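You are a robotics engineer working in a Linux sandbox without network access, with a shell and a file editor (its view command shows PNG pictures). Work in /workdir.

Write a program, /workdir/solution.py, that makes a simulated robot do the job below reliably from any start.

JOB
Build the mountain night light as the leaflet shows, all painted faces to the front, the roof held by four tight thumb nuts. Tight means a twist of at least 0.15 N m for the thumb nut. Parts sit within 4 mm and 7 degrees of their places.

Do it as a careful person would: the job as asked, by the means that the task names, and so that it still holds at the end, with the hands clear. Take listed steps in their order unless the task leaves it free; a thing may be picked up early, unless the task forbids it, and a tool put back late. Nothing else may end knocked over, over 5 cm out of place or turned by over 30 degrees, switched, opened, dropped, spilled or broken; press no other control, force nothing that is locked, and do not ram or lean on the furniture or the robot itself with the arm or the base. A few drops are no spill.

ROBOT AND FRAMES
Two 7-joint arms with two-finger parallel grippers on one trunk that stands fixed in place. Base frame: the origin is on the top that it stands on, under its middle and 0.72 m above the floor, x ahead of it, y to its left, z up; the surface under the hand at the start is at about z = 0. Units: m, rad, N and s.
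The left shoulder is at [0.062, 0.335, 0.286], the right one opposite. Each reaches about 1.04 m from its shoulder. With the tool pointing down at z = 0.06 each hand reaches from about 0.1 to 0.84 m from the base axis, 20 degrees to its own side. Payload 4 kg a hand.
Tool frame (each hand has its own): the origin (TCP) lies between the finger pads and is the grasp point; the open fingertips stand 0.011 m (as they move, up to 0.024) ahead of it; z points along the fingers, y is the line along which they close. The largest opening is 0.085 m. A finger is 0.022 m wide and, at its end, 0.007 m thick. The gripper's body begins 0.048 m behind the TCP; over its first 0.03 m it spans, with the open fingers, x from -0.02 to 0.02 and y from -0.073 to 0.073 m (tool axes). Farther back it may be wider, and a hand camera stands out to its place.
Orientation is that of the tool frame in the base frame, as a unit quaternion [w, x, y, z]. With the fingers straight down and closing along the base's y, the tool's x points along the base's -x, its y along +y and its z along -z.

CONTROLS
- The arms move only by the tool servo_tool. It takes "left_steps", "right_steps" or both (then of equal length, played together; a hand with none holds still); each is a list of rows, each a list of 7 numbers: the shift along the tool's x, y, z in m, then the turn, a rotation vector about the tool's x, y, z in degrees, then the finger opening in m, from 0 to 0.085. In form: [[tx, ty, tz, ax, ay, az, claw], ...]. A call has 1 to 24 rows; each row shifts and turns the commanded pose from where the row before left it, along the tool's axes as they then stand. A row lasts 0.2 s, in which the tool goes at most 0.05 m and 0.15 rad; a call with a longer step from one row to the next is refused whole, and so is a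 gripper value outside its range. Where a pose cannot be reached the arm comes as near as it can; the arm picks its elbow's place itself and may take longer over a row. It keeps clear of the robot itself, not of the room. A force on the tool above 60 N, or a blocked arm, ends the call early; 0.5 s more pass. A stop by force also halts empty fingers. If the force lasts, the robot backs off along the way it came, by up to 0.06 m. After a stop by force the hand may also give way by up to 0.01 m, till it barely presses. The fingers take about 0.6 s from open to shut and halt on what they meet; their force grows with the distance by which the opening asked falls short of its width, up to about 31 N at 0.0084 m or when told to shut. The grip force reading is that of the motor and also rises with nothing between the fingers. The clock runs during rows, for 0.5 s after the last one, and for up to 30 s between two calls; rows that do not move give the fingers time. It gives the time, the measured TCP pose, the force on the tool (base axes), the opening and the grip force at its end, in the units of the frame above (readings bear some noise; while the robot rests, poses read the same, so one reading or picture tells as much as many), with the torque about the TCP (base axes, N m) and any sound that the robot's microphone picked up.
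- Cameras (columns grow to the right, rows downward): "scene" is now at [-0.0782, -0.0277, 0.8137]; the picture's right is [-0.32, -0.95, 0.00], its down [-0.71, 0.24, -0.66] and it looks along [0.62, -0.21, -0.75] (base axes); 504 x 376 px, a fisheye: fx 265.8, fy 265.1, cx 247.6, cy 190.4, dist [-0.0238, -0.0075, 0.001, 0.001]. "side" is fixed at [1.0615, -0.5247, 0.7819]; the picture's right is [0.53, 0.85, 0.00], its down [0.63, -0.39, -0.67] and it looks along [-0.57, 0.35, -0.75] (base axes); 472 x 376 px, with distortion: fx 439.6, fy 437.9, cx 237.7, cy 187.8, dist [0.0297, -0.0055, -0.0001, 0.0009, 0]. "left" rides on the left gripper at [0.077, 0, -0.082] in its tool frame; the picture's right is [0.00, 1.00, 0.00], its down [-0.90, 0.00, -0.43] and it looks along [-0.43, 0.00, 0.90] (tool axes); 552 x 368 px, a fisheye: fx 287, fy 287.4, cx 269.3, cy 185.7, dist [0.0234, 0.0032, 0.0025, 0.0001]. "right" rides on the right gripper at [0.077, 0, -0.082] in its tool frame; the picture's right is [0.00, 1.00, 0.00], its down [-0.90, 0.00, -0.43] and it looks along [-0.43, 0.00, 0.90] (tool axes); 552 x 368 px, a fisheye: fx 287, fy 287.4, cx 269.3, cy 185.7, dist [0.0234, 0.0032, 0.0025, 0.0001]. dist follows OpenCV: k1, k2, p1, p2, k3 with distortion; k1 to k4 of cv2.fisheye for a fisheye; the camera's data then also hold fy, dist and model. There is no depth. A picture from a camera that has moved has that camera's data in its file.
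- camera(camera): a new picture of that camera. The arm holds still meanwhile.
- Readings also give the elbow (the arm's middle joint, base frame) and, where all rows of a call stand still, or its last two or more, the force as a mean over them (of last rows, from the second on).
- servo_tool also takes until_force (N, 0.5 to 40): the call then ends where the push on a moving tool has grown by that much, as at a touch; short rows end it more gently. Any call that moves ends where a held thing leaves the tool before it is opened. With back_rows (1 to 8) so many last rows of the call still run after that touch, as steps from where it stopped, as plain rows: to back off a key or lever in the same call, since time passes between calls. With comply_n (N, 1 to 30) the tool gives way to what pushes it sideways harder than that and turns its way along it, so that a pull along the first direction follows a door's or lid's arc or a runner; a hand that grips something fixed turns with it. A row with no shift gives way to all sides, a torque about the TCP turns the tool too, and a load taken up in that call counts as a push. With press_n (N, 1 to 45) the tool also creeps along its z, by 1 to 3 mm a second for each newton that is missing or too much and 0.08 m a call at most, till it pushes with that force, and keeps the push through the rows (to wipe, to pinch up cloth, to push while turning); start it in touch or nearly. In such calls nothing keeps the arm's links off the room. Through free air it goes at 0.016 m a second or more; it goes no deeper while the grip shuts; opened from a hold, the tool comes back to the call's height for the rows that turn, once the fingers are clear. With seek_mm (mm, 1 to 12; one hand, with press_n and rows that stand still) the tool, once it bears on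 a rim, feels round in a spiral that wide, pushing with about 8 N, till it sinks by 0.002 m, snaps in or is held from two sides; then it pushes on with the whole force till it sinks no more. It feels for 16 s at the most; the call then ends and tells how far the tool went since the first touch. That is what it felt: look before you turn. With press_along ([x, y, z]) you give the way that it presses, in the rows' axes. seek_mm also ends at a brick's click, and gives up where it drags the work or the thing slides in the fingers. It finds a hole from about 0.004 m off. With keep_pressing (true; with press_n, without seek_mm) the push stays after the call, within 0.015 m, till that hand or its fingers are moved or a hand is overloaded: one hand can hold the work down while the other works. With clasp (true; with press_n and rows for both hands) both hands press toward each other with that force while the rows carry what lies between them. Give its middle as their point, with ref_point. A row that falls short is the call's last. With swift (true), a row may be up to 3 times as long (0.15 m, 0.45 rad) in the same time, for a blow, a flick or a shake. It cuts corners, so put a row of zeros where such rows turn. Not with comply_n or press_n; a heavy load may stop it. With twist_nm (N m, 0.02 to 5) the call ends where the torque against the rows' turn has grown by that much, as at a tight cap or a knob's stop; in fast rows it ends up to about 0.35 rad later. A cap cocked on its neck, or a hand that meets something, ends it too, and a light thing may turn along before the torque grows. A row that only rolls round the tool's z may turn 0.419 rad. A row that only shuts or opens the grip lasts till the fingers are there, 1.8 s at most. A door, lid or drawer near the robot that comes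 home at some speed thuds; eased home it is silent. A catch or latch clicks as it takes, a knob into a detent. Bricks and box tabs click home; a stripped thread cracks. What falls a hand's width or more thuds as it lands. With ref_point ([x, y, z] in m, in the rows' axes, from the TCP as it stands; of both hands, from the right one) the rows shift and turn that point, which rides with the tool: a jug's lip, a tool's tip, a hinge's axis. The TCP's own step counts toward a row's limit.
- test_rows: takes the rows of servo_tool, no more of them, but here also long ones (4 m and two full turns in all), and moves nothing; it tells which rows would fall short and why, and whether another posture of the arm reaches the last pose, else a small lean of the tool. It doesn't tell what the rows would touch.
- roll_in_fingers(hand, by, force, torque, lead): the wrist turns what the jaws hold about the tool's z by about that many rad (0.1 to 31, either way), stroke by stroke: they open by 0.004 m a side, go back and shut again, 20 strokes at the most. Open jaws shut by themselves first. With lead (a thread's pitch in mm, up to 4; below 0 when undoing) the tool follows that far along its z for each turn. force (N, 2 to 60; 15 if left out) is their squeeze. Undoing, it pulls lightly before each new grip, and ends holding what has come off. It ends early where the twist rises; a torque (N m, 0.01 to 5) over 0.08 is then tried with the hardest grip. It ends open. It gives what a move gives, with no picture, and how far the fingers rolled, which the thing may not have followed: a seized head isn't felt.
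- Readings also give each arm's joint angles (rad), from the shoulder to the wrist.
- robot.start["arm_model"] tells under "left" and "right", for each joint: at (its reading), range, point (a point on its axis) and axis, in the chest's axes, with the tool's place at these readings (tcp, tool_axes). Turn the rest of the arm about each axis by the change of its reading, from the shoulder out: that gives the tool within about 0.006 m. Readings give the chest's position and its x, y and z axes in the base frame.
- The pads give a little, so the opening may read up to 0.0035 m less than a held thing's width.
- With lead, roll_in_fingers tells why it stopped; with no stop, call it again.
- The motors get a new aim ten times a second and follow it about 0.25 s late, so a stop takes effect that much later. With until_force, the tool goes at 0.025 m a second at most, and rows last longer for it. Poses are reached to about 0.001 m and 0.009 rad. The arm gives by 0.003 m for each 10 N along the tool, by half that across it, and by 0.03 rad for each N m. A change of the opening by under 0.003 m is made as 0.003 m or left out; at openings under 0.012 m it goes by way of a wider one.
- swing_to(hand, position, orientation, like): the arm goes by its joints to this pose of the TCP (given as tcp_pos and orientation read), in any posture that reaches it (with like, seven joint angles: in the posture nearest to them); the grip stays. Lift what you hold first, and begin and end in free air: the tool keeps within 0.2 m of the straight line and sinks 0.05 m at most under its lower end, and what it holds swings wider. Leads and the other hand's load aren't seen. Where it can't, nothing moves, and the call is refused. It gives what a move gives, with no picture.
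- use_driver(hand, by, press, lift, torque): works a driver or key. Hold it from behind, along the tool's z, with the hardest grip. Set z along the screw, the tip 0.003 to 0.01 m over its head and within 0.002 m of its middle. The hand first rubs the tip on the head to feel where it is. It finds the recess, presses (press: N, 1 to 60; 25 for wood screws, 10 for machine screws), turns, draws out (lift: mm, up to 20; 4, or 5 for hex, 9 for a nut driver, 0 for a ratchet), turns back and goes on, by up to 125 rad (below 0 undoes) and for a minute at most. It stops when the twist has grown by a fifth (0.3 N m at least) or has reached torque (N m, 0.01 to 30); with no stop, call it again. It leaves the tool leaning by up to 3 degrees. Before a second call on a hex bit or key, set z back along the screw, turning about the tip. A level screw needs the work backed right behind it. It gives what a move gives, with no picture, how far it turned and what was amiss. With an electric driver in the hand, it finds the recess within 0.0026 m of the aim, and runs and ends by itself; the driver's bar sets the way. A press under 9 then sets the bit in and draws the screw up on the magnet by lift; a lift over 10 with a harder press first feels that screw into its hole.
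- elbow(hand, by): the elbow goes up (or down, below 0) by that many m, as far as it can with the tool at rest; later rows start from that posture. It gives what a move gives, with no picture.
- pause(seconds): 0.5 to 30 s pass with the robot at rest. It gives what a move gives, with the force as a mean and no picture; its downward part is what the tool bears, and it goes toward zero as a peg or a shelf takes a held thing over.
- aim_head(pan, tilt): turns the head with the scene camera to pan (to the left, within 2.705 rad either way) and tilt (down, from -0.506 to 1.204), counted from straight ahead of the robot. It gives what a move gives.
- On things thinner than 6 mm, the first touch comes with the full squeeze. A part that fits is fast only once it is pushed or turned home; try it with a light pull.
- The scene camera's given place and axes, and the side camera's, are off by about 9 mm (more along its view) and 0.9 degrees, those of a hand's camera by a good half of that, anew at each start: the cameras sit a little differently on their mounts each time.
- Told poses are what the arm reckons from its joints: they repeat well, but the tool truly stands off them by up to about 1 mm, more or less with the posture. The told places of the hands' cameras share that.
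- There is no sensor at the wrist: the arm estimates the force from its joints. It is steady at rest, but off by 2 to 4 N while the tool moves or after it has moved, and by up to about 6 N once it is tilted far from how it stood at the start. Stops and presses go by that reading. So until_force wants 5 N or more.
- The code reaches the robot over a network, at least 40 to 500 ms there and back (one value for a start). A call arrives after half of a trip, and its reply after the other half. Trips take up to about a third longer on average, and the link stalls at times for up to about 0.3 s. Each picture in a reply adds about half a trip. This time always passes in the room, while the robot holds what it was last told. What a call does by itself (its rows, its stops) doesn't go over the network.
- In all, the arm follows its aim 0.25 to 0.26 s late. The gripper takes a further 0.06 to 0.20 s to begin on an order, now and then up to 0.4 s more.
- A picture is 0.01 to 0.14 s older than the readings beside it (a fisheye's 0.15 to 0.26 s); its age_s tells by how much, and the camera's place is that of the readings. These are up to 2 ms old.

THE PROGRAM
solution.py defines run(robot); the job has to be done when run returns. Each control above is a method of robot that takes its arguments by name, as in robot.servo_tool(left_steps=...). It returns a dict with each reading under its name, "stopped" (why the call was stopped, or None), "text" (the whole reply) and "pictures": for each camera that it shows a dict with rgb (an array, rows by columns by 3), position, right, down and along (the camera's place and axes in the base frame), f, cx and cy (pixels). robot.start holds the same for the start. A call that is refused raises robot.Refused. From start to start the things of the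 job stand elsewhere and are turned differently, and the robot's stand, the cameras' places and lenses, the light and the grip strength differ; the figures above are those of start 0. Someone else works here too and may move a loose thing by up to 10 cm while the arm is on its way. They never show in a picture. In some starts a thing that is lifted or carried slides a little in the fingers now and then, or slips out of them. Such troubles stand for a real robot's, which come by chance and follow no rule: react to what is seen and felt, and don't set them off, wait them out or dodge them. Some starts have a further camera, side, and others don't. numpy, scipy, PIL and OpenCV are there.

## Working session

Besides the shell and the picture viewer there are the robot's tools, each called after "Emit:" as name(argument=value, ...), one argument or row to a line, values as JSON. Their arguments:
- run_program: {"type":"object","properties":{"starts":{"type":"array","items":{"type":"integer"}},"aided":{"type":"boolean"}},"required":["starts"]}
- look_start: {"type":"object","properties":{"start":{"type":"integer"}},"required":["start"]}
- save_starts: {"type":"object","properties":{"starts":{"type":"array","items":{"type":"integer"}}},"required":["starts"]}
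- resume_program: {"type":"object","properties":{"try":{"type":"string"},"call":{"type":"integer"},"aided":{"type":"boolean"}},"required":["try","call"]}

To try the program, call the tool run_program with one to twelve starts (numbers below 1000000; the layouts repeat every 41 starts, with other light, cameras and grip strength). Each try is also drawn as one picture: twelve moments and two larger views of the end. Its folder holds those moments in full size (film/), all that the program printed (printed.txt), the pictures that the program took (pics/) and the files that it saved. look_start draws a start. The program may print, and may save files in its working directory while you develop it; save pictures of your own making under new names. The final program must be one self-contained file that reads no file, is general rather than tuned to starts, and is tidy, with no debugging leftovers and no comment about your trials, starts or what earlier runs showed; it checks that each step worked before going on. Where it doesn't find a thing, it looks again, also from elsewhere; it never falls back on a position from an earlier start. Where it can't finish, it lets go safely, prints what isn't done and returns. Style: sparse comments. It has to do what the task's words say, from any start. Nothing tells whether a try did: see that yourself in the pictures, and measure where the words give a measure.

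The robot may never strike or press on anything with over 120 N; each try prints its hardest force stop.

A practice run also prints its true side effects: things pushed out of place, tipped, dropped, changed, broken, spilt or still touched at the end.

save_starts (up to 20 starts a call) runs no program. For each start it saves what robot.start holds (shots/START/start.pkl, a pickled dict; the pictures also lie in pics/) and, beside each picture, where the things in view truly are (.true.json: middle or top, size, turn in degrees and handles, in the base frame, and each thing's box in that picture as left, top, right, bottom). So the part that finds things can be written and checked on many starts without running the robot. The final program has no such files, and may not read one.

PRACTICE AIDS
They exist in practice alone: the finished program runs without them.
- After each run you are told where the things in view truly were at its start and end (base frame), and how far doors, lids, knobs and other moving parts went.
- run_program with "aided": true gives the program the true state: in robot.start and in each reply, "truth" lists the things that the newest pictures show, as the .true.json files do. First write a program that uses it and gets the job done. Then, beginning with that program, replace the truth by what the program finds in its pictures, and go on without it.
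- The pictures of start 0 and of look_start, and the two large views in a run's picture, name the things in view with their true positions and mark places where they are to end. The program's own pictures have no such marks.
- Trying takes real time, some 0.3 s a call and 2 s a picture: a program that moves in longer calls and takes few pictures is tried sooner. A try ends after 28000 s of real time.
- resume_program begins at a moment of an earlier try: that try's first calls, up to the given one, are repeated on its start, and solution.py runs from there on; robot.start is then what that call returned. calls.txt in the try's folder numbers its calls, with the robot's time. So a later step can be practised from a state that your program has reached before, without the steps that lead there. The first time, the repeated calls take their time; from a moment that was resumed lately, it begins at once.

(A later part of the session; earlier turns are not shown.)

```bash
cd /workdir && cat src/dev.py tools/build.sh tools/vt.py tools/runs.py tools/slides.py; ls runs/013_start5 | head -40; nproc; free -g
```

```text
# ---- development hooks ----
import pickle, json, time, os, traceback
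np.set_printoptions(suppress=True, precision=2, linewidth=170)
def show(p): return np.r_[p.p*1000,Rotation.from_matrix(p.R).as_euler('ZYX',degrees=True)].round(2)
SPY=None
LOGF=None
def log(*a):
    global LOGF
    LOGF=LOGF or open('log.txt','w')
    print(f"[{SPY.n} {SPY.t:.0f}s]" if SPY else "", *[round(float(v),2) if isinstance(v,(float,np.floating)) else v for v in a], file=LOGF, flush=True)
class Spy:
    def __init__(s,robot,n=0):
        s.r=robot; s.side='right'; s.n=n; s.t=robot.start['t']; s.start=robot.start; s.Refused=robot.Refused; s.trace=open('trace.txt','w')
    def __getattr__(s,name):
        f=getattr(s.r,name)
        def call(**k):
            r=f(**k); s.n+=1; s.t=r.get('t',s.t)
            if name=='roll_in_fingers': s.last_stop=r.get('stopped')
            o={a:(len(b) if a.endswith('steps') else b) for a,b in k.items()}
            side='left' if 'left_steps' in k or k.get('hand')=='left' else 'right' if 'right_steps' in k or k.get('hand')=='right' else getattr(s,'side','right')
            s.side=side
            notes=[l for l in r['text'].split('\n') if not l.startswith(('left_','right_','chest','head pan','t:'))]
            print(s.n,s.t,name,o,*[r.get(side+'_'+q) for q in ('tcp_pos','wrist_force','torque','gripper_width','grasp_force','joint angles')],r.get('stopped'),notes if name!='camera' else '',file=s.trace,flush=True)
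            if r.get('truth') and name=='camera': print('    truth',[(t['name'],t['centre'],t['yaw'],t['tilt']) for t in r['truth']],file=s.trace,flush=True)
            return r
        return call
def dump_state(b,name):
    d=dict(b.__dict__); d.pop('robot'); arms={}
    for k,v in list(d.items()):
        if isinstance(v,Arm):
            a=dict(v.__dict__); a.pop('robot'); a['reply']=None; arms[k]=a; d.pop(k)
    for s in d.get('survey',[]): s.channels={}
    def enc(o):
        if type(o).__name__ in ('Pose','Thing','Edges','Box','Shot','Sheet','Part'): return {'__c':type(o).__name__,'id':id(o),'d':enc(o.__dict__)}
        if isinstance(o,dict): return {k:enc(v) for k,v in o.items()}
        if isinstance(o,(list,tuple)): return type(o)(enc(v) for v in o)
        return o
    pickle.dump((enc(d),enc(arms),SPY.n),open(f'state_{name.replace(" ","_")}.pkl','wb'))
def load_state(b,path):
    seen={}
    def dec(o):
        if isinstance(o,dict) and '__c' in o:
            if o['id'] not in seen:
                x=object.__new__(globals()[o['__c']]); seen[o['id']]=x; x.__dict__.update(dec(o['d']))
            return seen[o['id']]
        if isinstance(o,dict): return {k:dec(v) for k,v in o.items()}
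        if isinstance(o,(list,tuple)): return type(o)(dec(v) for v in o)
        return o
    d,arms,n=pickle.load(open(path,'rb')); d=dec(d); arms=dec(arms)
    fresh=new_things()
    b.__dict__.update(d)
    if 'posts' not in d: b.survey=[]; b.spots={}
    for k,t in b.things.items():
        if k in fresh and k!='base': t.model,t.top=fresh[k].model,fresh[k].top
    for k,a in arms.items():
        arm=Arm(b.robot,a['side']); arm.mount,arm.aim,arm.claw=a['mount'],a['aim'],a['claw']; arm.holding=a.get('holding'); setattr(b,k,arm)
    return n
def dev_pecks(b):
    return ([(2.2,0)] if len(b.base.load)==3 else [])+PECKS
def dev_undo(b,rod):
    if rod!=RODS[-1]: return
    arm=b.arm; arm.jaws(0); T=[]
    for i in range(14):
        arm.send(arm.rows_round(-3,step=1.5)); T.append((arm.twist,wrap(arm.pose.yaw-arm.aim.yaw)/1.5))
    log('  undo',np.array(T).T.round(2).tolist())
    arm.send(arm.rows_round(42)); b.twists(6)
Builder.dev_pecks=dev_pecks; Builder.dev_undo=dev_undo
def run(robot):
    global SPY
    t0=time.time(); cfg=DEV
    SPY=Spy(robot); b=Builder(SPY); skip=cfg.get('from')
    if skip: SPY.n=load_state(b,f"/workdir/runs/{cfg['run']}/state_{skip.replace(' ','_')}.pkl")
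    try:
        SPY.side=b.arm.side
        if cfg.get('alone'): return globals()[cfg['alone']](b)
        for name,step in b.steps():
            if skip and name!=skip: continue
            skip=None
            if cfg.get('only') and not name.startswith(tuple(cfg['only'])): continue
            if name==cfg.get('until'): dump_state(b,name); log('STOP before',name); break
            dump_state(b,name); log('==',name)
            try: step()
            except Trouble as e:
                if name=='prepare': raise
                log('TROUBLE',name,repr(e),traceback.format_exc()[-600:]); print('TROUBLE',name,repr(e))
                b.arm.look(); b.arm.heed(1,1)
                if b.held and not isinstance(e,Dropped): b.arm.jaws(b.arm.width+10)
                b.held=None; b.arm.holding=None; b.arm.move(b.arm.aim.raised(60),step=10); b.look_round(0)
            if name=='prepare' and cfg.get('experiment'): globals()[cfg['experiment']](b)
        b.arm.travel(b.arm.aim.raised(60),TRAVEL); b.look_at(b.base.pose*place(40),400)
    except Exception: log(traceback.format_exc()); print(traceback.format_exc()[-300:])
    log('real',time.time()-t0)
#!/bin/bash
# usage: build.sh final | build.sh '{"run":"007_start0","from":"hill","until":"sky"}'
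cd /workdir
if [ "$1" = final ]; then cat src/[1-4]*.py src/90_run.py > solution.py
else cat src/[1-4]*.py src/dev.py > solution.py; echo "DEV=${1:-{\}}" >> solution.py; fi
python3 -m py_compile solution.py && wc -l solution.py
import sys,pickle,time,glob; sys.path.insert(0,'tools')
import cam
from cam import sheet,save,grid
import numpy as np
np.set_printoptions(suppress=True,precision=2,linewidth=170)
for f in sorted(glob.glob('src/[1-4]*.py')): exec(compile(open(f).read(),f,'exec'))
def show(p): return np.r_[p.p*1000,Rotation.from_matrix(p.R).as_euler('ZYX',degrees=True)].round(2)
def draw(shot,model=None,pose=None,fit=None,s=2,blockers=(),box=None):
    im=cv2.resize(shot.rgb.astype(np.uint8),None,fx=s,fy=s,interpolation=cv2.INTER_CUBIC)
    def dot(uv,c):
        for u in uv:
            u=(u+.5)*s-.5
            if abs(u).max()<1e4: cv2.circle(im,(int(round(u[0]*16)),int(round(u[1]*16))),10,c,-1,cv2.LINE_AA,4)
    if model is not None:
        for e in model:
            w=pose(e.points); ok=shot.sees(w,blockers); dot(shot.project(w[ok]),(0,255,0)); dot(shot.project(w[~ok]),(0,0,255))
    if fit is not None:
        for m in fit.matches:
            if m.shot is shot: dot(m.uv,(255,0,0))
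    if box: im=im[box[1]*s:box[3]*s,box[0]*s:box[2]*s]
    return im
def flat(shot,pose,xr,yr,res=0.3,step=10):
    X,Y=np.meshgrid(np.arange(xr[0],xr[1],res),np.arange(yr[1],yr[0],-res))
    uv=shot.project(pose(np.dstack([X,Y,0*X])*MM)).astype(np.float32)
    im=cv2.remap(shot.rgb.astype(np.uint8),uv[...,0],uv[...,1],cv2.INTER_CUBIC)
    return grid(im,np.array(xr)*MM,np.array(yr)*MM,res*MM,step*MM) if step else im
exec(open('tools/vt.py').read())
import json
def shot_of(run,n,side,mount,opening):
    j=json.load(open(f'runs/{run}/pics/{n:03d}_{side}.json')); j['rgb']=cv2.imread(f'runs/{run}/pics/{n:03d}_{side}.png')[...,::-1]
    told=Pose(j['position'],Rotation.from_matrix(np.array([j['right'],j['down'],j['along']]).T).as_matrix())
    return Shot(j,mount,told*Pose(LENS.p,Rotation.from_matrix(LENS.R).as_matrix()).inv(),opening)
def mount_of(run,side):
    d,arms,n=pickle.load(open(sorted(glob.glob(f'runs/{run}/state_nut_1.pkl')+glob.glob(f'runs/{run}/state_pine.pkl'))[0],'rb'))
    for a in arms.values():
        if a['side']==side: return Pose(a['mount']['d']['p'],a['mount']['d']['R'])
import re,ast
class Run:
    """looks: list of dict(call,pic,side,step,width,truth,tcp)"""
    def __init__(s,name):
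        s.name=name; d=f'runs/{name}'
        pics=[(int(f.split('/')[-1].split('_')[0]),f.split('_')[-1][:-4]) for f in glob.glob(d+'/pics/*.png')]
        pics=sorted(p for p in pics if p[0]>0)
        steps=[(int(m[1]),m[2]) for m in re.finditer(r'\[(\d+) \d+s\] == (.*)',open(d+'/log.txt').read())]
        s.looks=[]; last=None
        for l in open(d+'/trace.txt'):
            if l.startswith('    truth'): s.looks[-1]['truth']=ast.literal_eval(l[10:]); continue
            w=l.split()
            if w[2]=='camera':
                n=int(w[0]); s.looks.append(dict(call=n,t=float(w[1]),step=([''] +[b for a,b in steps if a<n])[-1],truth=[],**last))
            else:
                m=re.search(r'\} (\[.*?\]) \[.*?\] \[.*?\] ([\d.]+) ',l)
                if m: last=dict(tcp=np.array(ast.literal_eval(m[1])),width=float(m[2])*1000)
        for k,p in zip(s.looks[::-1],pics[::-1]): k['pic'],k['side']=p
        s.side=s.looks[-1]['side']
        s.mount=s.state(steps[-1][1])[1]
    def state(s,step):
        d,arms,n=pickle.load(open(f'runs/{s.name}/state_{step.replace(" ","_")}.pkl','rb'))
        P=lambda r: r and Pose(r['d']['p'],r['d']['R'])
        return {k:P(t['d']['pose']) for k,t in d['things'].items()},P(arms['arm']['mount'])
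    def shot(s,k):
        sh=shot_of(s.name,k['pic'],k['side'],s.mount,k['width']); sh.tool=Pose(k['tcp'],sh.tool.R); sh.blockers=sh.fingers(); return sh
    def of(s,step): return [k for k in s.looks if k['step']==step]
exec(open('tools/runs.py').read())
N={'title plate':'title','left screen':'side screen','right screen':'side screen','light bar':'light bar','roof':'night light roof'}
for d in sorted(glob.glob(f'runs/{sys.argv[1]}_*')):
    r=Run(d[5:]); out=[]
    for step in dict.fromkeys(k['step'] for k in r.looks):
        if step.startswith(('nut','prep')): continue
        nm=N.get(step,'corner pillar' if 'pillar' in step else step); W={'light bar':15,'roof':14}.get(step,16 if 'pillar' in step else 4)
        rel=[]
        for k in r.of(step):
            if abs(k['width']-W)>0.6 or (step!='roof' and k['width']>13 and W==4): continue
            j=json.load(open(f"{d}/pics/{k['pic']:03d}_{k['side']}.json")); R=np.array([j['right'],j['down'],j['along']]).T@LENS.R.T
            c=[(np.linalg.norm(np.array(t[1])-k['tcp']),t) for t in k['truth'] if t[0].startswith(nm)]
            if not c or min(c)[0]>0.1: continue
            t=min(c)[1]; rel.append(np.r_[(np.array(t[1])-k['tcp'])@R*1000,t[3]])
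        if len(rel)>1 and (abs(rel[-1]-rel[0])>[1.5,1.5,1.5,1]).any(): print(r.name,step,[np.round(x-rel[0],1).tolist() for x in rel[1:]])
calls.txt
film
film.png
log.txt
pics
printed.txt
solution.py
state_cabin.pkl
state_forest.pkl
state_hill.pkl
state_left_screen.pkl
state_light_bar.pkl
state_mountain.pkl
state_nut_1.pkl
state_nut_2.pkl
state_nut_3.pkl
state_nut_4.pkl
state_pillar_1.pkl
state_pillar_2.pkl
state_pillar_3.pkl
state_pillar_4.pkl
state_pine.pkl
state_prepare.pkl
state_right_screen.pkl
state_roof.pkl
state_sky.pkl
state_tent.pkl
state_title_plate.pkl
trace.txt
2
               total        used        free      shared  buff/cache   available
Mem:               3           0           3           0           0           3
Swap:              0           0           0
```

View /workdir/runs/013_start15/film.png

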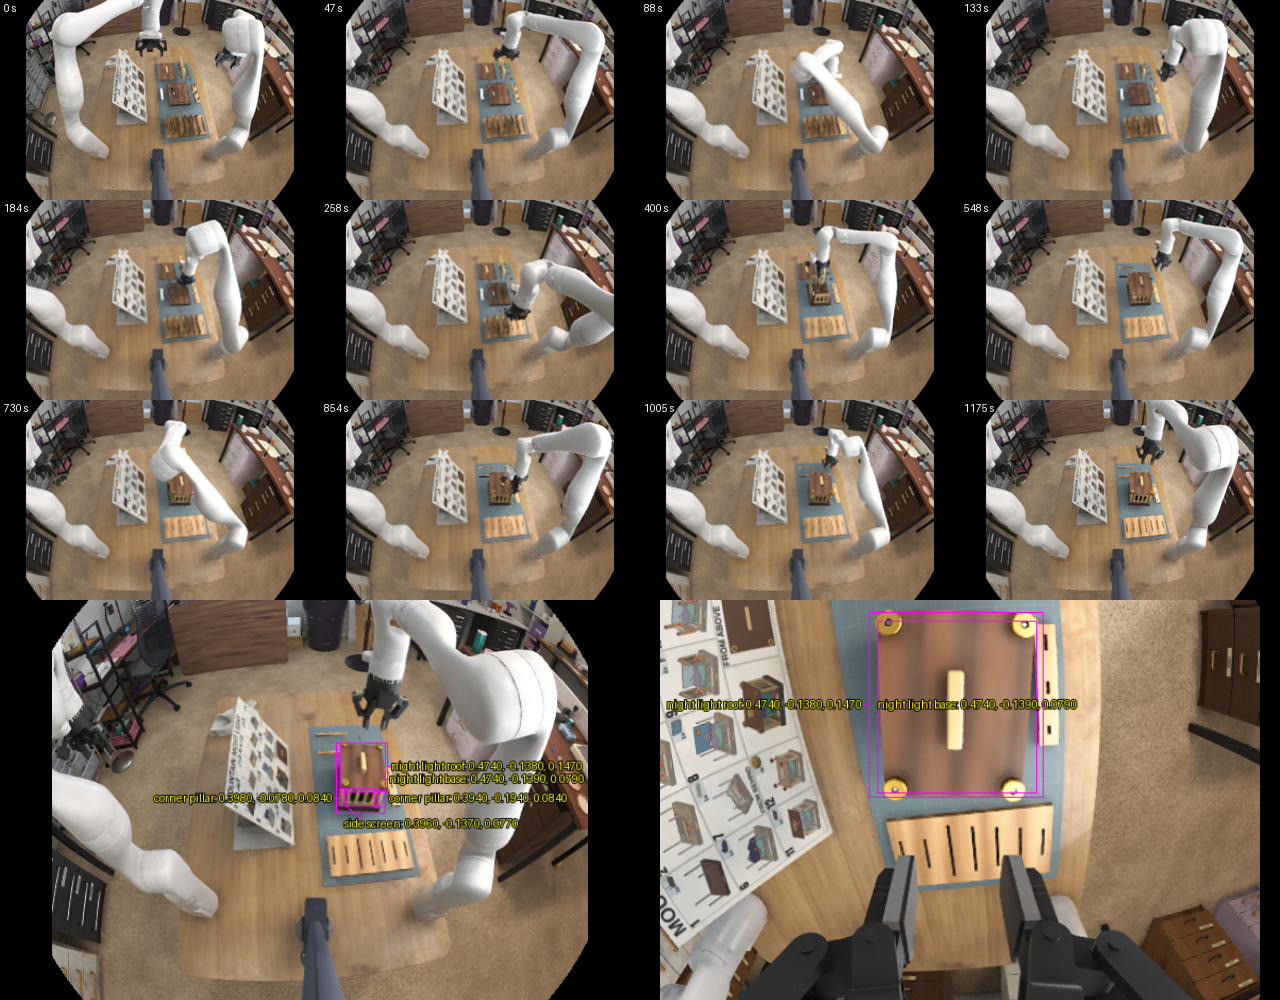

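```bash
cd /workdir && cat runs/013_start15/printed.txt | tail -30; grep -n "nut" runs/013_start5/log.txt | head -5; sed -n '/== nut 1/,$p' runs/013_start5/log.txt | grep -v search | cut -c1-220 | head -120
```

```text
180:[378 577s] == nut 1
181:[378 577s]   search nut 0.75 [ 246.39 -119.13  -11.55    0.      0.      0.  ] 0.91 [32 55] [32 64]
182:[378 577s]   search nut 0.73 [ 190.8  -118.88  -11.55    0.      0.      0.  ] 0.9 [28 58] [32 64]
183:[378 577s]   search nut 0.69 [ 302.29 -118.93  -11.55    0.      0.      0.  ] 0.94 [26 49] [30 50]
184:[378 577s]   search nut 0.66 [ 134.54 -119.36  -11.55    0.      0.      0.  ] 0.9 [48 81] [48 96]
[378 577s] == nut 1
[381 581s]   refit nut [ 0.48 -0.88 -0.03  0.    0.    0.  ] 1.0 48 [0.09 0.09 0.3  0.   0.   0.  ]
[381 581s]   chose [  0.    0.   12.8   0.    0.  180. ] 0.0
[385 588s]   gripped [ 0.73  0.01 -0.63  0.23  0.11  0.12] 22.9 29.2 [ 1.9  0.1 -1.3]
[387 589s]   reference 
[391 596s]   refit base [-0.18  0.55 -0.15 -0.13  0.    0.  ] 0.99 274 [0.06 0.03 0.26 0.   0.   0.04]
[394 602s]   before [-0.12  0.09 13.43] [1.7 0.3 0. ]
[395 604s]   nut entry (0, 0) True [ 0.31 -0.89 10.03] [ 1.4  0.8 -1.3]
[396 606s]   nut entry (0, 0) False [0.07 0.1  6.33] [-1.6 -1.8  4.1]
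[397 610s]   first turn [-0.01 -0.3   5.53] [-0.9 -3.2  6.6]
[398 617s]   stroke 0 [-0.41  2.29  1.93] [ 0.1  0.9 -0.2] 0.08 -0.09 22.9 28.2
[399 624s]   stroke 1 [-0.27  3.89  2.03] [-2.   2.6 -0.7] 0.07 0.08 22.9 28.4
[402 633s]   stroke 2 [0.15 3.31 2.33] [-1.1  0.5 -0.4] 0.09 -0.0 22.3 28.5
[403 640s]   stroke 3 [-0.32  2.59  2.53] [-1.9 -0.1 -0.8] 0.02 -0.11 22.3 29.2
[404 648s]   stroke 4 [0.34 3.72 2.23] [-4.   1.1 -0.1] -0.14 -0.11 22.9 28.9
[407 656s]   stroke 5 [-0.15  3.3   1.53] [-0.9  0.8 -1.3] 0.1 -0.08 22.9 29.1
[408 663s]   stroke 6 [0.63 3.83 2.23] [-0.6  1.8 -2.1] -0.03 0.14 22.9 29.5
[411 671s]   stroke 7 [0.16 3.01 1.63] [-0.2  1.1 -0.6] -0.01 0.02 22.9 28.7
[412 678s]   stroke 8 [0.34 3.62 1.63] [-1.   1.9 -1.1] 0.1 -0.09 22.9 28.4
[415 687s]   stroke 9 [1.15 3.25 2.03] [ 0.9  3.3 -1.2] 0.23 0.15 22.9 28.7
[416 694s]   stroke 10 [0.71 1.73 3.23] [-0.8  0.5  1.6] 0.15 0.15 22.9 28.9
[423 702s]   twists [0.03 0.15] [[0.08, -0.1, -0.03, 0.02, 0.11, 0.09], [0.1, 0.09, 0.23, 0.15, 0.13, 0.18]] 0.3
[427 707s]   twists [0.11 0.36] [[0.14, 0.16, 0.04], [0.37, 0.23, 0.47]] 29.0
[430 710s]   twists [0.19 0.38] [[0.2, 0.17, 0.21], [0.54, 0.33, 0.25]] 28.5
[433 714s]   twists [0.25 0.31] [[0.2, 0.18, 0.36], [0.2, 0.3, 0.44]] 28.8
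[436 717s]   twists [0.23 0.44] [[0.24, 0.21, 0.23], [0.37, 0.51, 0.43]] 28.7
[437 718s]   tight? 0.19 0.27
[441 722s] == nut 2
[444 727s]   refit nut [ 0.5  -1.46 -0.03  0.    0.    0.  ] 0.98 48 [0.09 0.09 0.3  0.   0.   0.  ]
[444 727s]   chose [  0.    0.   12.8   0.    0.  180. ] 0.0
[448 734s]   gripped [ 0.49 -0.11  0.47 -0.12 -0.11 -0.  ] 22.9 28.9 [ 1.8 -0.4 -0.5]
[450 735s]   reference 
[454 741s]   refit base [-2.38  3.43  0.   -1.12  0.    0.  ] 0.96 264 [0.06 0.03 0.27 0.   0.   0.04]
[457 746s]   before [-0.46 -0.12 13.03] [ 2.   0.4 -2. ]
[458 749s]   nut entry (0, 0) False [0.42 0.33 6.43] [2.6 1.7 2. ]
[459 750s]   nut entry (0, 0) False [0.42 0.33 6.43] [2.6 1.6 2. ]
[460 754s]   first turn [ 0.44 -0.07  5.83] [ 3.7 -0.8  3.9]
[461 762s]   stroke 0 [ 0.78 -0.75  1.43] [ 5.1 -0.7 -1.8] 0.14 -0.04 22.9 28.9
[462 769s]   stroke 1 [0.43 0.13 1.63] [ 2.6 -2.2 -1.1] 0.09 -0.04 22.9 28.7
[465 777s]   stroke 2 [0.38 0.93 1.73] [ 3.1  0.8 -1.5] 0.17 -0.23 22.3 28.9
[466 784s]   stroke 3 [0.16 1.32 1.83] [ 5.   0.9 -1.1] 0.06 -0.01 22.3 28.7
[467 792s]   stroke 4 [0.65 1.54 1.53] [ 5.3  0.8 -1.3] 0.06 -0.12 22.9 28.7
[470 800s]   stroke 5 [0.75 1.55 2.13] [ 3.2  2.4 -1.3] 0.03 -0.09 22.9 28.6
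[471 807s]   stroke 6 [0.65 1.44 2.03] [ 3.2  1.2 -1.6] 0.17 -0.03 22.9 29.3
[474 816s]   stroke 7 [0.26 1.42 2.03] [ 5.3  0.  -1.5] 0.01 0.03 22.9 28.6
[475 823s]   stroke 8 [0.86 1.36 1.93] [ 4.3  1.3 -1.5] 0.0 -0.02 22.9 28.4
[478 832s]   stroke 9 [1.12 0.37 2.23] [ 4.9 -1.  -1.2] 0.18 -0.01 22.9 28.2
[479 839s]   stroke 10 [3.23 1.89 4.23] [7.6 0.6 0.7] 0.17 0.2 22.9 28.6
[486 848s]   twists [0.05 0.16] [[0.01, 0.05, 0.05, 0.14, -0.01, 0.07], [0.01, 0.23, -0.01, 0.29, 0.27, 0.16]] 0.1
[490 853s]   twists [0.24 0.22] [[0.14, 0.24, 0.34], [0.27, 0.21, 0.2]] 28.9
[493 857s]   twists [0.28 0.21] [[0.32, 0.27, 0.26], [0.33, 0.12, 0.18]] 29.0
[496 860s]   twists [0.32 0.44] [[0.25, 0.33, 0.38], [0.4, 0.47, 0.44]] 28.7
[499 863s]   twists [0.28 0.36] [[0.33, 0.32, 0.18], [0.37, 0.41, 0.3]] 28.4
[500 865s]   tight? 0.19 0.28
[504 870s] == nut 3
[507 875s]   refit nut [ 0.45 -0.78 -0.02  0.    0.    0.  ] 1.0 48 [0.09 0.09 0.3  0.   0.   0.  ]
[507 875s]   chose [  0.    0.   12.8   0.    0.  180. ] 0.0
[511 881s]   gripped [ 0.18  0.21  0.28 -0.   -0.11 -0.23] 22.9 28.7 [ 1.7  0.  -0.6]
[513 882s]   reference 
[517 889s]   refit base [ 2.46 -3.13 -0.   -2.44  0.    0.  ] 0.97 252 [0.06 0.04 0.27 0.   0.   0.05]
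[520 895s]   before [ 0.19  0.03 13.14] [ 2.7 -0.8 -2. ]
[521 898s]   nut entry (0, 0) True [-0.84 -0.68  6.54] [ 2.2 -1.6 -1.3]
[522 899s]   nut entry (0, 0) False [-0.74 -0.67  6.54] [-0.1 -3.3  3.3]
[523 903s]   first turn [-0.69 -0.16  5.84] [-3.1 -2.1  7.4]
[524 910s]   stroke 0 [-0.96 -0.49  1.94] [-3.7 -3.6 -0.4] 0.2 -0.05 22.9 28.7
[525 918s]   stroke 1 [-0.75  0.44  2.74] [-5.8 -4.3 -0.7] -0.18 -0.22 22.3 28.9
[528 928s]   stroke 2 [-0.62  0.15  1.24] [-0.6 -0.8  0.2] 0.17 0.05 22.3 28.6
[529 935s]   stroke 3 [-1.32  1.08  1.54] [-4.7 -3.5  0.2] 0.11 0.05 22.3 28.8
[530 943s]   stroke 4 [-0.64  0.35  0.64] [-2.  -3.4 -0.7] 0.01 -0.12 22.3 29.2
[533 953s]   stroke 5 [-0.34  0.38  2.54] [-3.4 -3.4 -0.5] 0.13 -0.09 22.9 28.9
[534 960s]   stroke 6 [-1.58  1.66  2.14] [-3.7 -3.7 -0.5] -0.09 0.02 22.9 28.8
[537 970s]   stroke 7 [-0.7   0.94  1.84] [-1.5  0.5 -0.6] 0.03 0.24 22.9 28.6
[538 977s]   stroke 8 [-0.63 -0.76  2.74] [-5.6 -4.6 -0.7] 0.04 -0.03 22.9 28.7
[541 986s]   stroke 9 [-2.14  0.3   2.74] [-7.5 -4.3  2.5] 0.05 -0.08 22.9 28.8
[542 994s]   stroke 10 [-1.95  2.33  1.34] [-6.1 -1.5  1.2] 0.26 0.51 22.9 28.8
[549 1004s]   twists [0.03 0.2 ] [[-0.11, 0.0, 0.19, 0.11, 0.04, -0.06], [0.21, 0.28, 0.2, 0.1, 0.23, 0.19]] 0.0
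[553 1009s]   twists [0.11 0.21] [[0.15, 0.1, 0.07], [0.14, 0.21, 0.27]] 18.4
[556 1012s]   twists [-0.04  0.2 ] [[-0.09, -0.08, 0.06], [0.15, 0.16, 0.29]] 23.4
[559 1015s]   twists [0.13 0.27] [[0.11, 0.1, 0.19], [0.22, 0.29, 0.29]] 22.8
[562 1018s]   twists [0.02 0.15] [[0.12, -0.08, 0.03], [0.09, 0.25, 0.1]] 22.8
[563 1020s]   tight? 0.02 0.08
[564 1027s]   stroke 11 [0.2  0.93 0.64] [ 1.2 -0.1 -1.4] 0.09 0.09 0.0 23.4
[564 1027s] TROUBLE nut 3 Dropped('the nut is not on its rod') Traceback (most recent call last):
  File "solution.py", line 1038, in run
    try: step()
         ~~~~^^
  File "solution.py", line 954, in <lambda>
    yield f"nut {i + 1}", lambda: self.set_nut(rod)
                                  ~~~~~~~~~~~~^^^^^
  File "solution.py", line 937, in set_nut
    self.tighten(self.start_nut(self.base.pose * seat * hold))
    ~~~~~~~~~~~~^^^^^^^^^^^^^^^^^^^^^^^^^^^^^^^^^^^^^^^^^^^^^^
  File "solution.py", line 917, in tighten
    raise Dropped("the nut is not on its rod")
<run_path>.Dropped: the nut is not on its rod

[579 1045s] == nut 4
[582 1049s]   refit nut [ 0.41 -0.21 -0.02  0.    0.    0.  ] 1.0 48 [0.09 0.09 0.3  0.   0.   0.  ]
[582 1049s]   chose [ -3.38   0.    14.56   0.    -8.   180.  ] 0.0
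[586 1054s]   gripped [-0.27  0.65  0.41 -0.04 -0.09 -0.24] 22.9 28.6 [ 2.2 -0.7 -0.6]
[588 1056s]   reference 
[592 1062s]   home False [ 0.38 -0.07  0.2 ] [-0.01  0.24  0.22] [ 2.6 -0.9  2.4]
[597 1068s]   refit nut [ 0.47  0.17 -0.03  0.    0.    0.  ] 1.0 48 [0.09 0.09 0.3  0.   0.   0.  ]
[597 1068s]   chose [  0.    0.   12.8   0.    0.  180. ] 0.0
[601 1074s]   gripped [-0.1   0.49 -0.65 -0.13 -0.11  0.11] 22.9 29.1 [ 1.7 -0.5  1. ]
[603 1076s]   reference 
[607 1082s]   refit base [-3.39 -0.67  0.   -0.16  0.    0.  ] 0.05 247 [0.26 0.18 0.29 0.   0.   0.29]
[610 1084s]   refit base [-0.51  0.89  0.03  1.3   0.    0.  ] 0.81 252 [0.07 0.05 0.27 0.   0.   0.07]
[613 1087s]   refit base [-0.1  -0.28 -0.03  0.16  0.    0.  ] 0.85 248 [0.07 0.04 0.27 0.   0.   0.07]
[616 1093s]   before [-0.14 -0.33 13.38] [ 3.2 -0.5 -1.2]
[617 1096s]   nut entry (0, 0) True [ 0.62 -0.88  6.08] [ 3.1 -0.8 -0.3]
[618 1097s]   nut entry (0, 0) False [ 0.62 -0.88  6.08] [ 3.  -3.1  3.5]
[619 1101s]   first turn [0.5  0.47 5.68] [ 1.8 -1.8  4.3]
[620 1110s]   stroke 0 [-0.02 -1.15  1.98] [ 2.1 -3.  -0.2] -0.09 -0.28 22.9 28.8
[621 1118s]   stroke 1 [-0.36 -2.16  1.88] [ 0.3 -4.3  1. ] -0.03 -0.28 22.9 29.0
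[624 1128s]   stroke 2 [-0.42 -2.29  1.48] [-1.3 -3.2  0.4] 0.15 -0.37 22.9 28.8
[625 1137s]   stroke 3 [-0.55 -2.23  1.88] [-1.6 -3.2  1.7] 0.02 -0.3 22.9 29.2
[626 1146s]   stroke 4 [-0.57 -1.92  1.38] [-1.1 -4.6  0.4] 0.09 -0.2 22.3 29.0
[629 1155s]   stroke 5 [-0.55 -2.23  1.28] [ 1.2 -2.  -1.5] -0.06 -0.07 22.3 28.6
[630 1164s]   stroke 6 [-0.71 -2.63  2.08] [-0.4 -3.5  2.9] -0.01 -0.07 22.9 29.1
```

```bash
cd /workdir && for r in 8 11; do sed -n '/== nut 1/,/== nut 2/p' runs/013_start$r/log.txt | grep -v search | cut -c1-200 | head -22; done; grep -n "blocked" runs/013_start8/trace.txt | head -2 | cut -c1-600; grep -v "^    truth" runs/013_start8/trace.txt | awk '$1>=385 && $1<=402' | cut -c1-260
```

```text
[388 572s] == nut 1
[391 576s]   refit nut [-0.96 -0.36 -0.05  0.    0.    0.  ] 1.0 48 [0.09 0.08 0.3  0.   0.   0.  ]
[391 576s]   chose [  0.    0.   12.8   0.    0.  180. ] 0.0
[395 582s]   gripped [-0.04  0.28 -0.15 -0.28 -0.05  0.15] 22.8 28.9 [-0.1  2.   1.6]
[397 583s]   reference 
[401 588s]   refit base [0.6  0.18 0.05 0.01 0.   0.  ] 0.99 274 [0.06 0.04 0.26 0.   0.   0.04]
[405 598s]   before [ 0.07 -0.16 13.14] [-0.1  3.8  0.9]
[406 600s]   nut entry (0, 0) True [ 0.4  -0.4   9.64] [0.1 2.1 1.6]
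[407 602s]   nut entry (0, 0) False [ 0.61 -0.49  6.54] [2.3 4.  3.3]
[408 605s] TROUBLE nut 1 Trouble('stopped in row 4 (left hand): the arm was blocked (upper arm on something outside); the commanded pose is now the measured one')  {i + 1}", lambda: self.set_nut(rod)
                                  ~~~~~~~~~~~~^^^^^
  File "solution.py", line 937, in set_nut
    self.tighten(self.start_nut(self.base.pose * seat * hold))
                 ~~~~~~~~~~~~~~^^^^^^^^^^^^^^^^^^^^^^^^^^^^^^
  File "solution.py", line 891, in start_nut
    arm.send(arm.rows_round(STROKE, 1.5))
    ~~~~~~~~^^^^^^^^^^^^^^^^^^^^^^^^^^^^^
  File "solution.py", line 158, in send
    raise Trouble(stopped)
<run_path>.Trouble: stopped in row 4 (left hand): the arm was blocked (upper arm on something outside); the commanded pose is now the measured one

[412 609s] Traceback (most recent call last):
[403 567s] == nut 1
[406 571s]   refit nut [-0.86 -0.56 -0.03  0.    0.    0.  ] 0.98 48 [0.09 0.09 0.3  0.   0.   0.  ]
[406 571s]   chose [  0.    0.   12.8   0.    0.  180. ] 0.0
[410 576s]   gripped [ 0.21 -0.03  0.07  0.13  0.04  0.11] 22.4 32.6 [ 1.6  0.4 -1.5]
[412 577s]   reference 
[416 583s]   refit base [ 0.76 -0.65  0.01  0.05  0.    0.  ] 1.0 274 [0.06 0.04 0.26 0.   0.   0.04]
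[420 592s]   before [-0.62 -0.02 12.92] [ 0.4 -0.9 -0.2]
[421 595s]   nut entry (0, 0) True [-0.89  0.55  6.12] [2.6 0.5 0.8]
[422 596s]   nut entry (0, 0) False [-0.89  0.55  6.12] [-1.3  0.5  4.5]
[423 599s] TROUBLE nut 1 Trouble('stopped in row 5 (left hand): the arm was blocked (upper arm on something outside); the commanded pose is now the measured one')  {i + 1}", lambda: self.set_nut(rod)
                                  ~~~~~~~~~~~~^^^^^
  File "solution.py", line 937, in set_nut
    self.tighten(self.start_nut(self.base.pose * seat * hold))
                 ~~~~~~~~~~~~~~^^^^^^^^^^^^^^^^^^^^^^^^^^^^^^
  File "solution.py", line 891, in start_nut
    arm.send(arm.rows_round(STROKE, 1.5))
    ~~~~~~~~^^^^^^^^^^^^^^^^^^^^^^^^^^^^^
  File "solution.py", line 158, in send
    raise Trouble(stopped)
<run_path>.Trouble: stopped in row 5 (left hand): the arm was blocked (upper arm on something outside); the commanded pose is now the measured one

[427 603s] Traceback (most recent call last):
486:408 604.6 servo_tool {'left_steps': 9} [0.3817, 0.0205, 0.1731] [0.7, 3.1, -3.5] [-0.23, -0.22, -0.08] 0.0228 28.7 [0.141, 1.45, -2.04, 1.705, 1.389, 2.016, 3.06] stopped in row 4 (left hand): the arm was blocked (upper arm on something outside); the commanded pose is now the measured one ['left hand out of reach, approached as far as the arm can: row 4 (row 4: joint 6, 7 at its end (1 is at the shoulder); short by 0.001 m and 0.227 rad)', "left joints allow a turn about the tool's z of: [0.0, -6.283]", 'the left upper arm leant on something, up to 65 N', 'hardest press of base, trunk or a
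385 565.6 servo_tool {'left_steps': 8, 'until_force': 5} [0.4754, 0.0424, 0.1772] [-1.6, 2.6, -0.8] [-0.25, -0.34, 0.08] 0.0139 29.0 [0.161, 0.714, -0.78, 1.475, 0.522, 1.169, -1.895] None ["left joints allow a turn about the tool's z of: [5.411, -2.443]"]
386 569.0 servo_tool {'left_steps': 13, 'until_force': 6} [0.4756, 0.0419, 0.1674] [-0.1, 1.5, 1.8] [-0.25, -0.11, 0.03] 0.0139 28.9 [0.159, 0.731, -0.785, 1.487, 0.543, 1.152, -1.913] stopped in row 13 (left hand): the force on the tool changed by as much as 
387 570.4 servo_tool {'left_steps': 3} [0.4756, 0.0419, 0.1673] [0.3, 1.0, 1.1] [-0.04, -0.07, -0.02] 0.0264 0.0 [0.159, 0.731, -0.785, 1.487, 0.543, 1.152, -1.911] None ["left joints allow a turn about the tool's z of: [5.411, -2.443]"]
388 571.6 servo_tool {'left_steps': 3} [0.4749, 0.0419, 0.198] [-0.2, 1.4, 0.8] [-0.29, -0.19, -0.16] 0.0264 0.0 [0.155, 0.693, -0.798, 1.442, 0.508, 1.22, -1.881] None ["left joints allow a turn about the tool's z of: [5.411, -2.443]"]
389 574.6 servo_tool {'left_steps': 5} [0.6051, 0.0112, 0.2097] [-0.7, 3.0, 1.2] [-0.56, -0.25, 0.08] 0.0264 0.0 [0.293, 0.956, -0.716, 0.812, 0.565, 1.522, -1.66] None ["left joints allow a turn about the tool's z of: [4.887, -1.571]"]
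390 575.8 pause {'seconds': 0.5} [0.605, 0.0105, 0.2095] [-1.2, 2.7, 0.3] [-0.57, -0.33, 0.04] 0.0264 0.1 [0.293, 0.956, -0.716, 0.815, 0.565, 1.518, -1.662] None []
391 575.8 camera {'camera': 'left'} None None None None None None None 
392 578.0 servo_tool {'left_steps': 6} [0.6531, 0.0684, 0.0624] [0.4, 2.9, 1.2] [-0.54, -0.12, -0.06] 0.0363 0.0 [0.168, 1.133, -0.686, 0.939, 0.649, 1.25, -1.616] None ["left joints allow a turn about the tool's z of: [4.887, -2.094]"]
393 578.8 servo_tool {'left_steps': 1} [0.6536, 0.0684, 0.0551] [-0.5, 2.8, 2.1] [-0.46, -0.18, 0.0] 0.0363 0.1 [0.169, 1.143, -0.681, 0.942, 0.651, 1.237, -1.616] None ["left joints allow a turn about the tool's z of: [4.887, -2.094]"]
394 580.6 servo_tool {'left_steps': 5, 'until_force': 9} [0.654, 0.0685, 0.0346] [-0.3, 1.7, -0.3] [-0.3, -0.12, 0.08] 0.0363 0.1 [0.169, 1.168, -0.665, 0.955, 0.654, 1.201, -1.621] None ["left joints allow a turn about the tool's z of: [4.887, -2.094]"]
395 582.0 servo_tool {'left_steps': 3} [0.654, 0.0684, 0.0349] [-0.1, 2.0, 1.6] [-0.3, -0.11, 0.09] 0.0228 28.9 [0.171, 1.166, -0.665, 0.955, 0.654, 1.201, -1.621] None ["left joints allow a turn about the tool's z of: [4.887, -2.094]"]
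396 583.1 pause {'seconds': 0.5} [0.654, 0.0684, 0.0349] [-0.1, 1.9, 1.8] [-0.29, -0.12, 0.09] 0.0228 28.6 [0.171, 1.166, -0.665, 0.955, 0.654, 1.201, -1.621] None []
397 583.1 camera {'camera': 'left'} None None None None None None None 
398 584.5 servo_tool {'left_steps': 3} [0.6535, 0.0687, 0.0591] [-1.7, 1.6, -0.3] [-0.22, -0.29, -0.09] 0.0228 29.0 [0.171, 1.134, -0.67, 0.941, 0.635, 1.241, -1.609] None ["left joints allow a turn about the tool's z of: [4.887, -2.094]"]
399 587.4 servo_tool {'left_steps': 11} [0.4496, 0.015, 0.3516] [-1.2, 0.6, 1.2] [-0.07, -0.3, 0.12] 0.0228 28.8 [0.258, 0.576, -0.84, 1.1, 0.422, 1.623, -1.855] None ["left joints allow a turn about the tool's z of: [5.236, -1.396]"]
400 588.5 pause {'seconds': 0.5} [0.4506, 0.0152, 0.3514] [-0.5, 1.2, 1.0] [-0.18, -0.19, 0.14] 0.0228 28.7 [0.255, 0.578, -0.84, 1.1, 0.421, 1.623, -1.854] None []
401 588.5 camera {'camera': 'left'} None None None None None None None 
402 594.1 servo_tool {'left_steps': 24} [0.4004, 0.0186, 0.2408] [-0.9, 1.4, 0.6] [-0.11, -0.19, 0.06] 0.0228 28.5 [0.026, 0.969, -1.595, 1.517, 0.969, 1.62, 0.864] None ["left joints allow a turn about the tool's z of: [2.269, -4.538]"]
```

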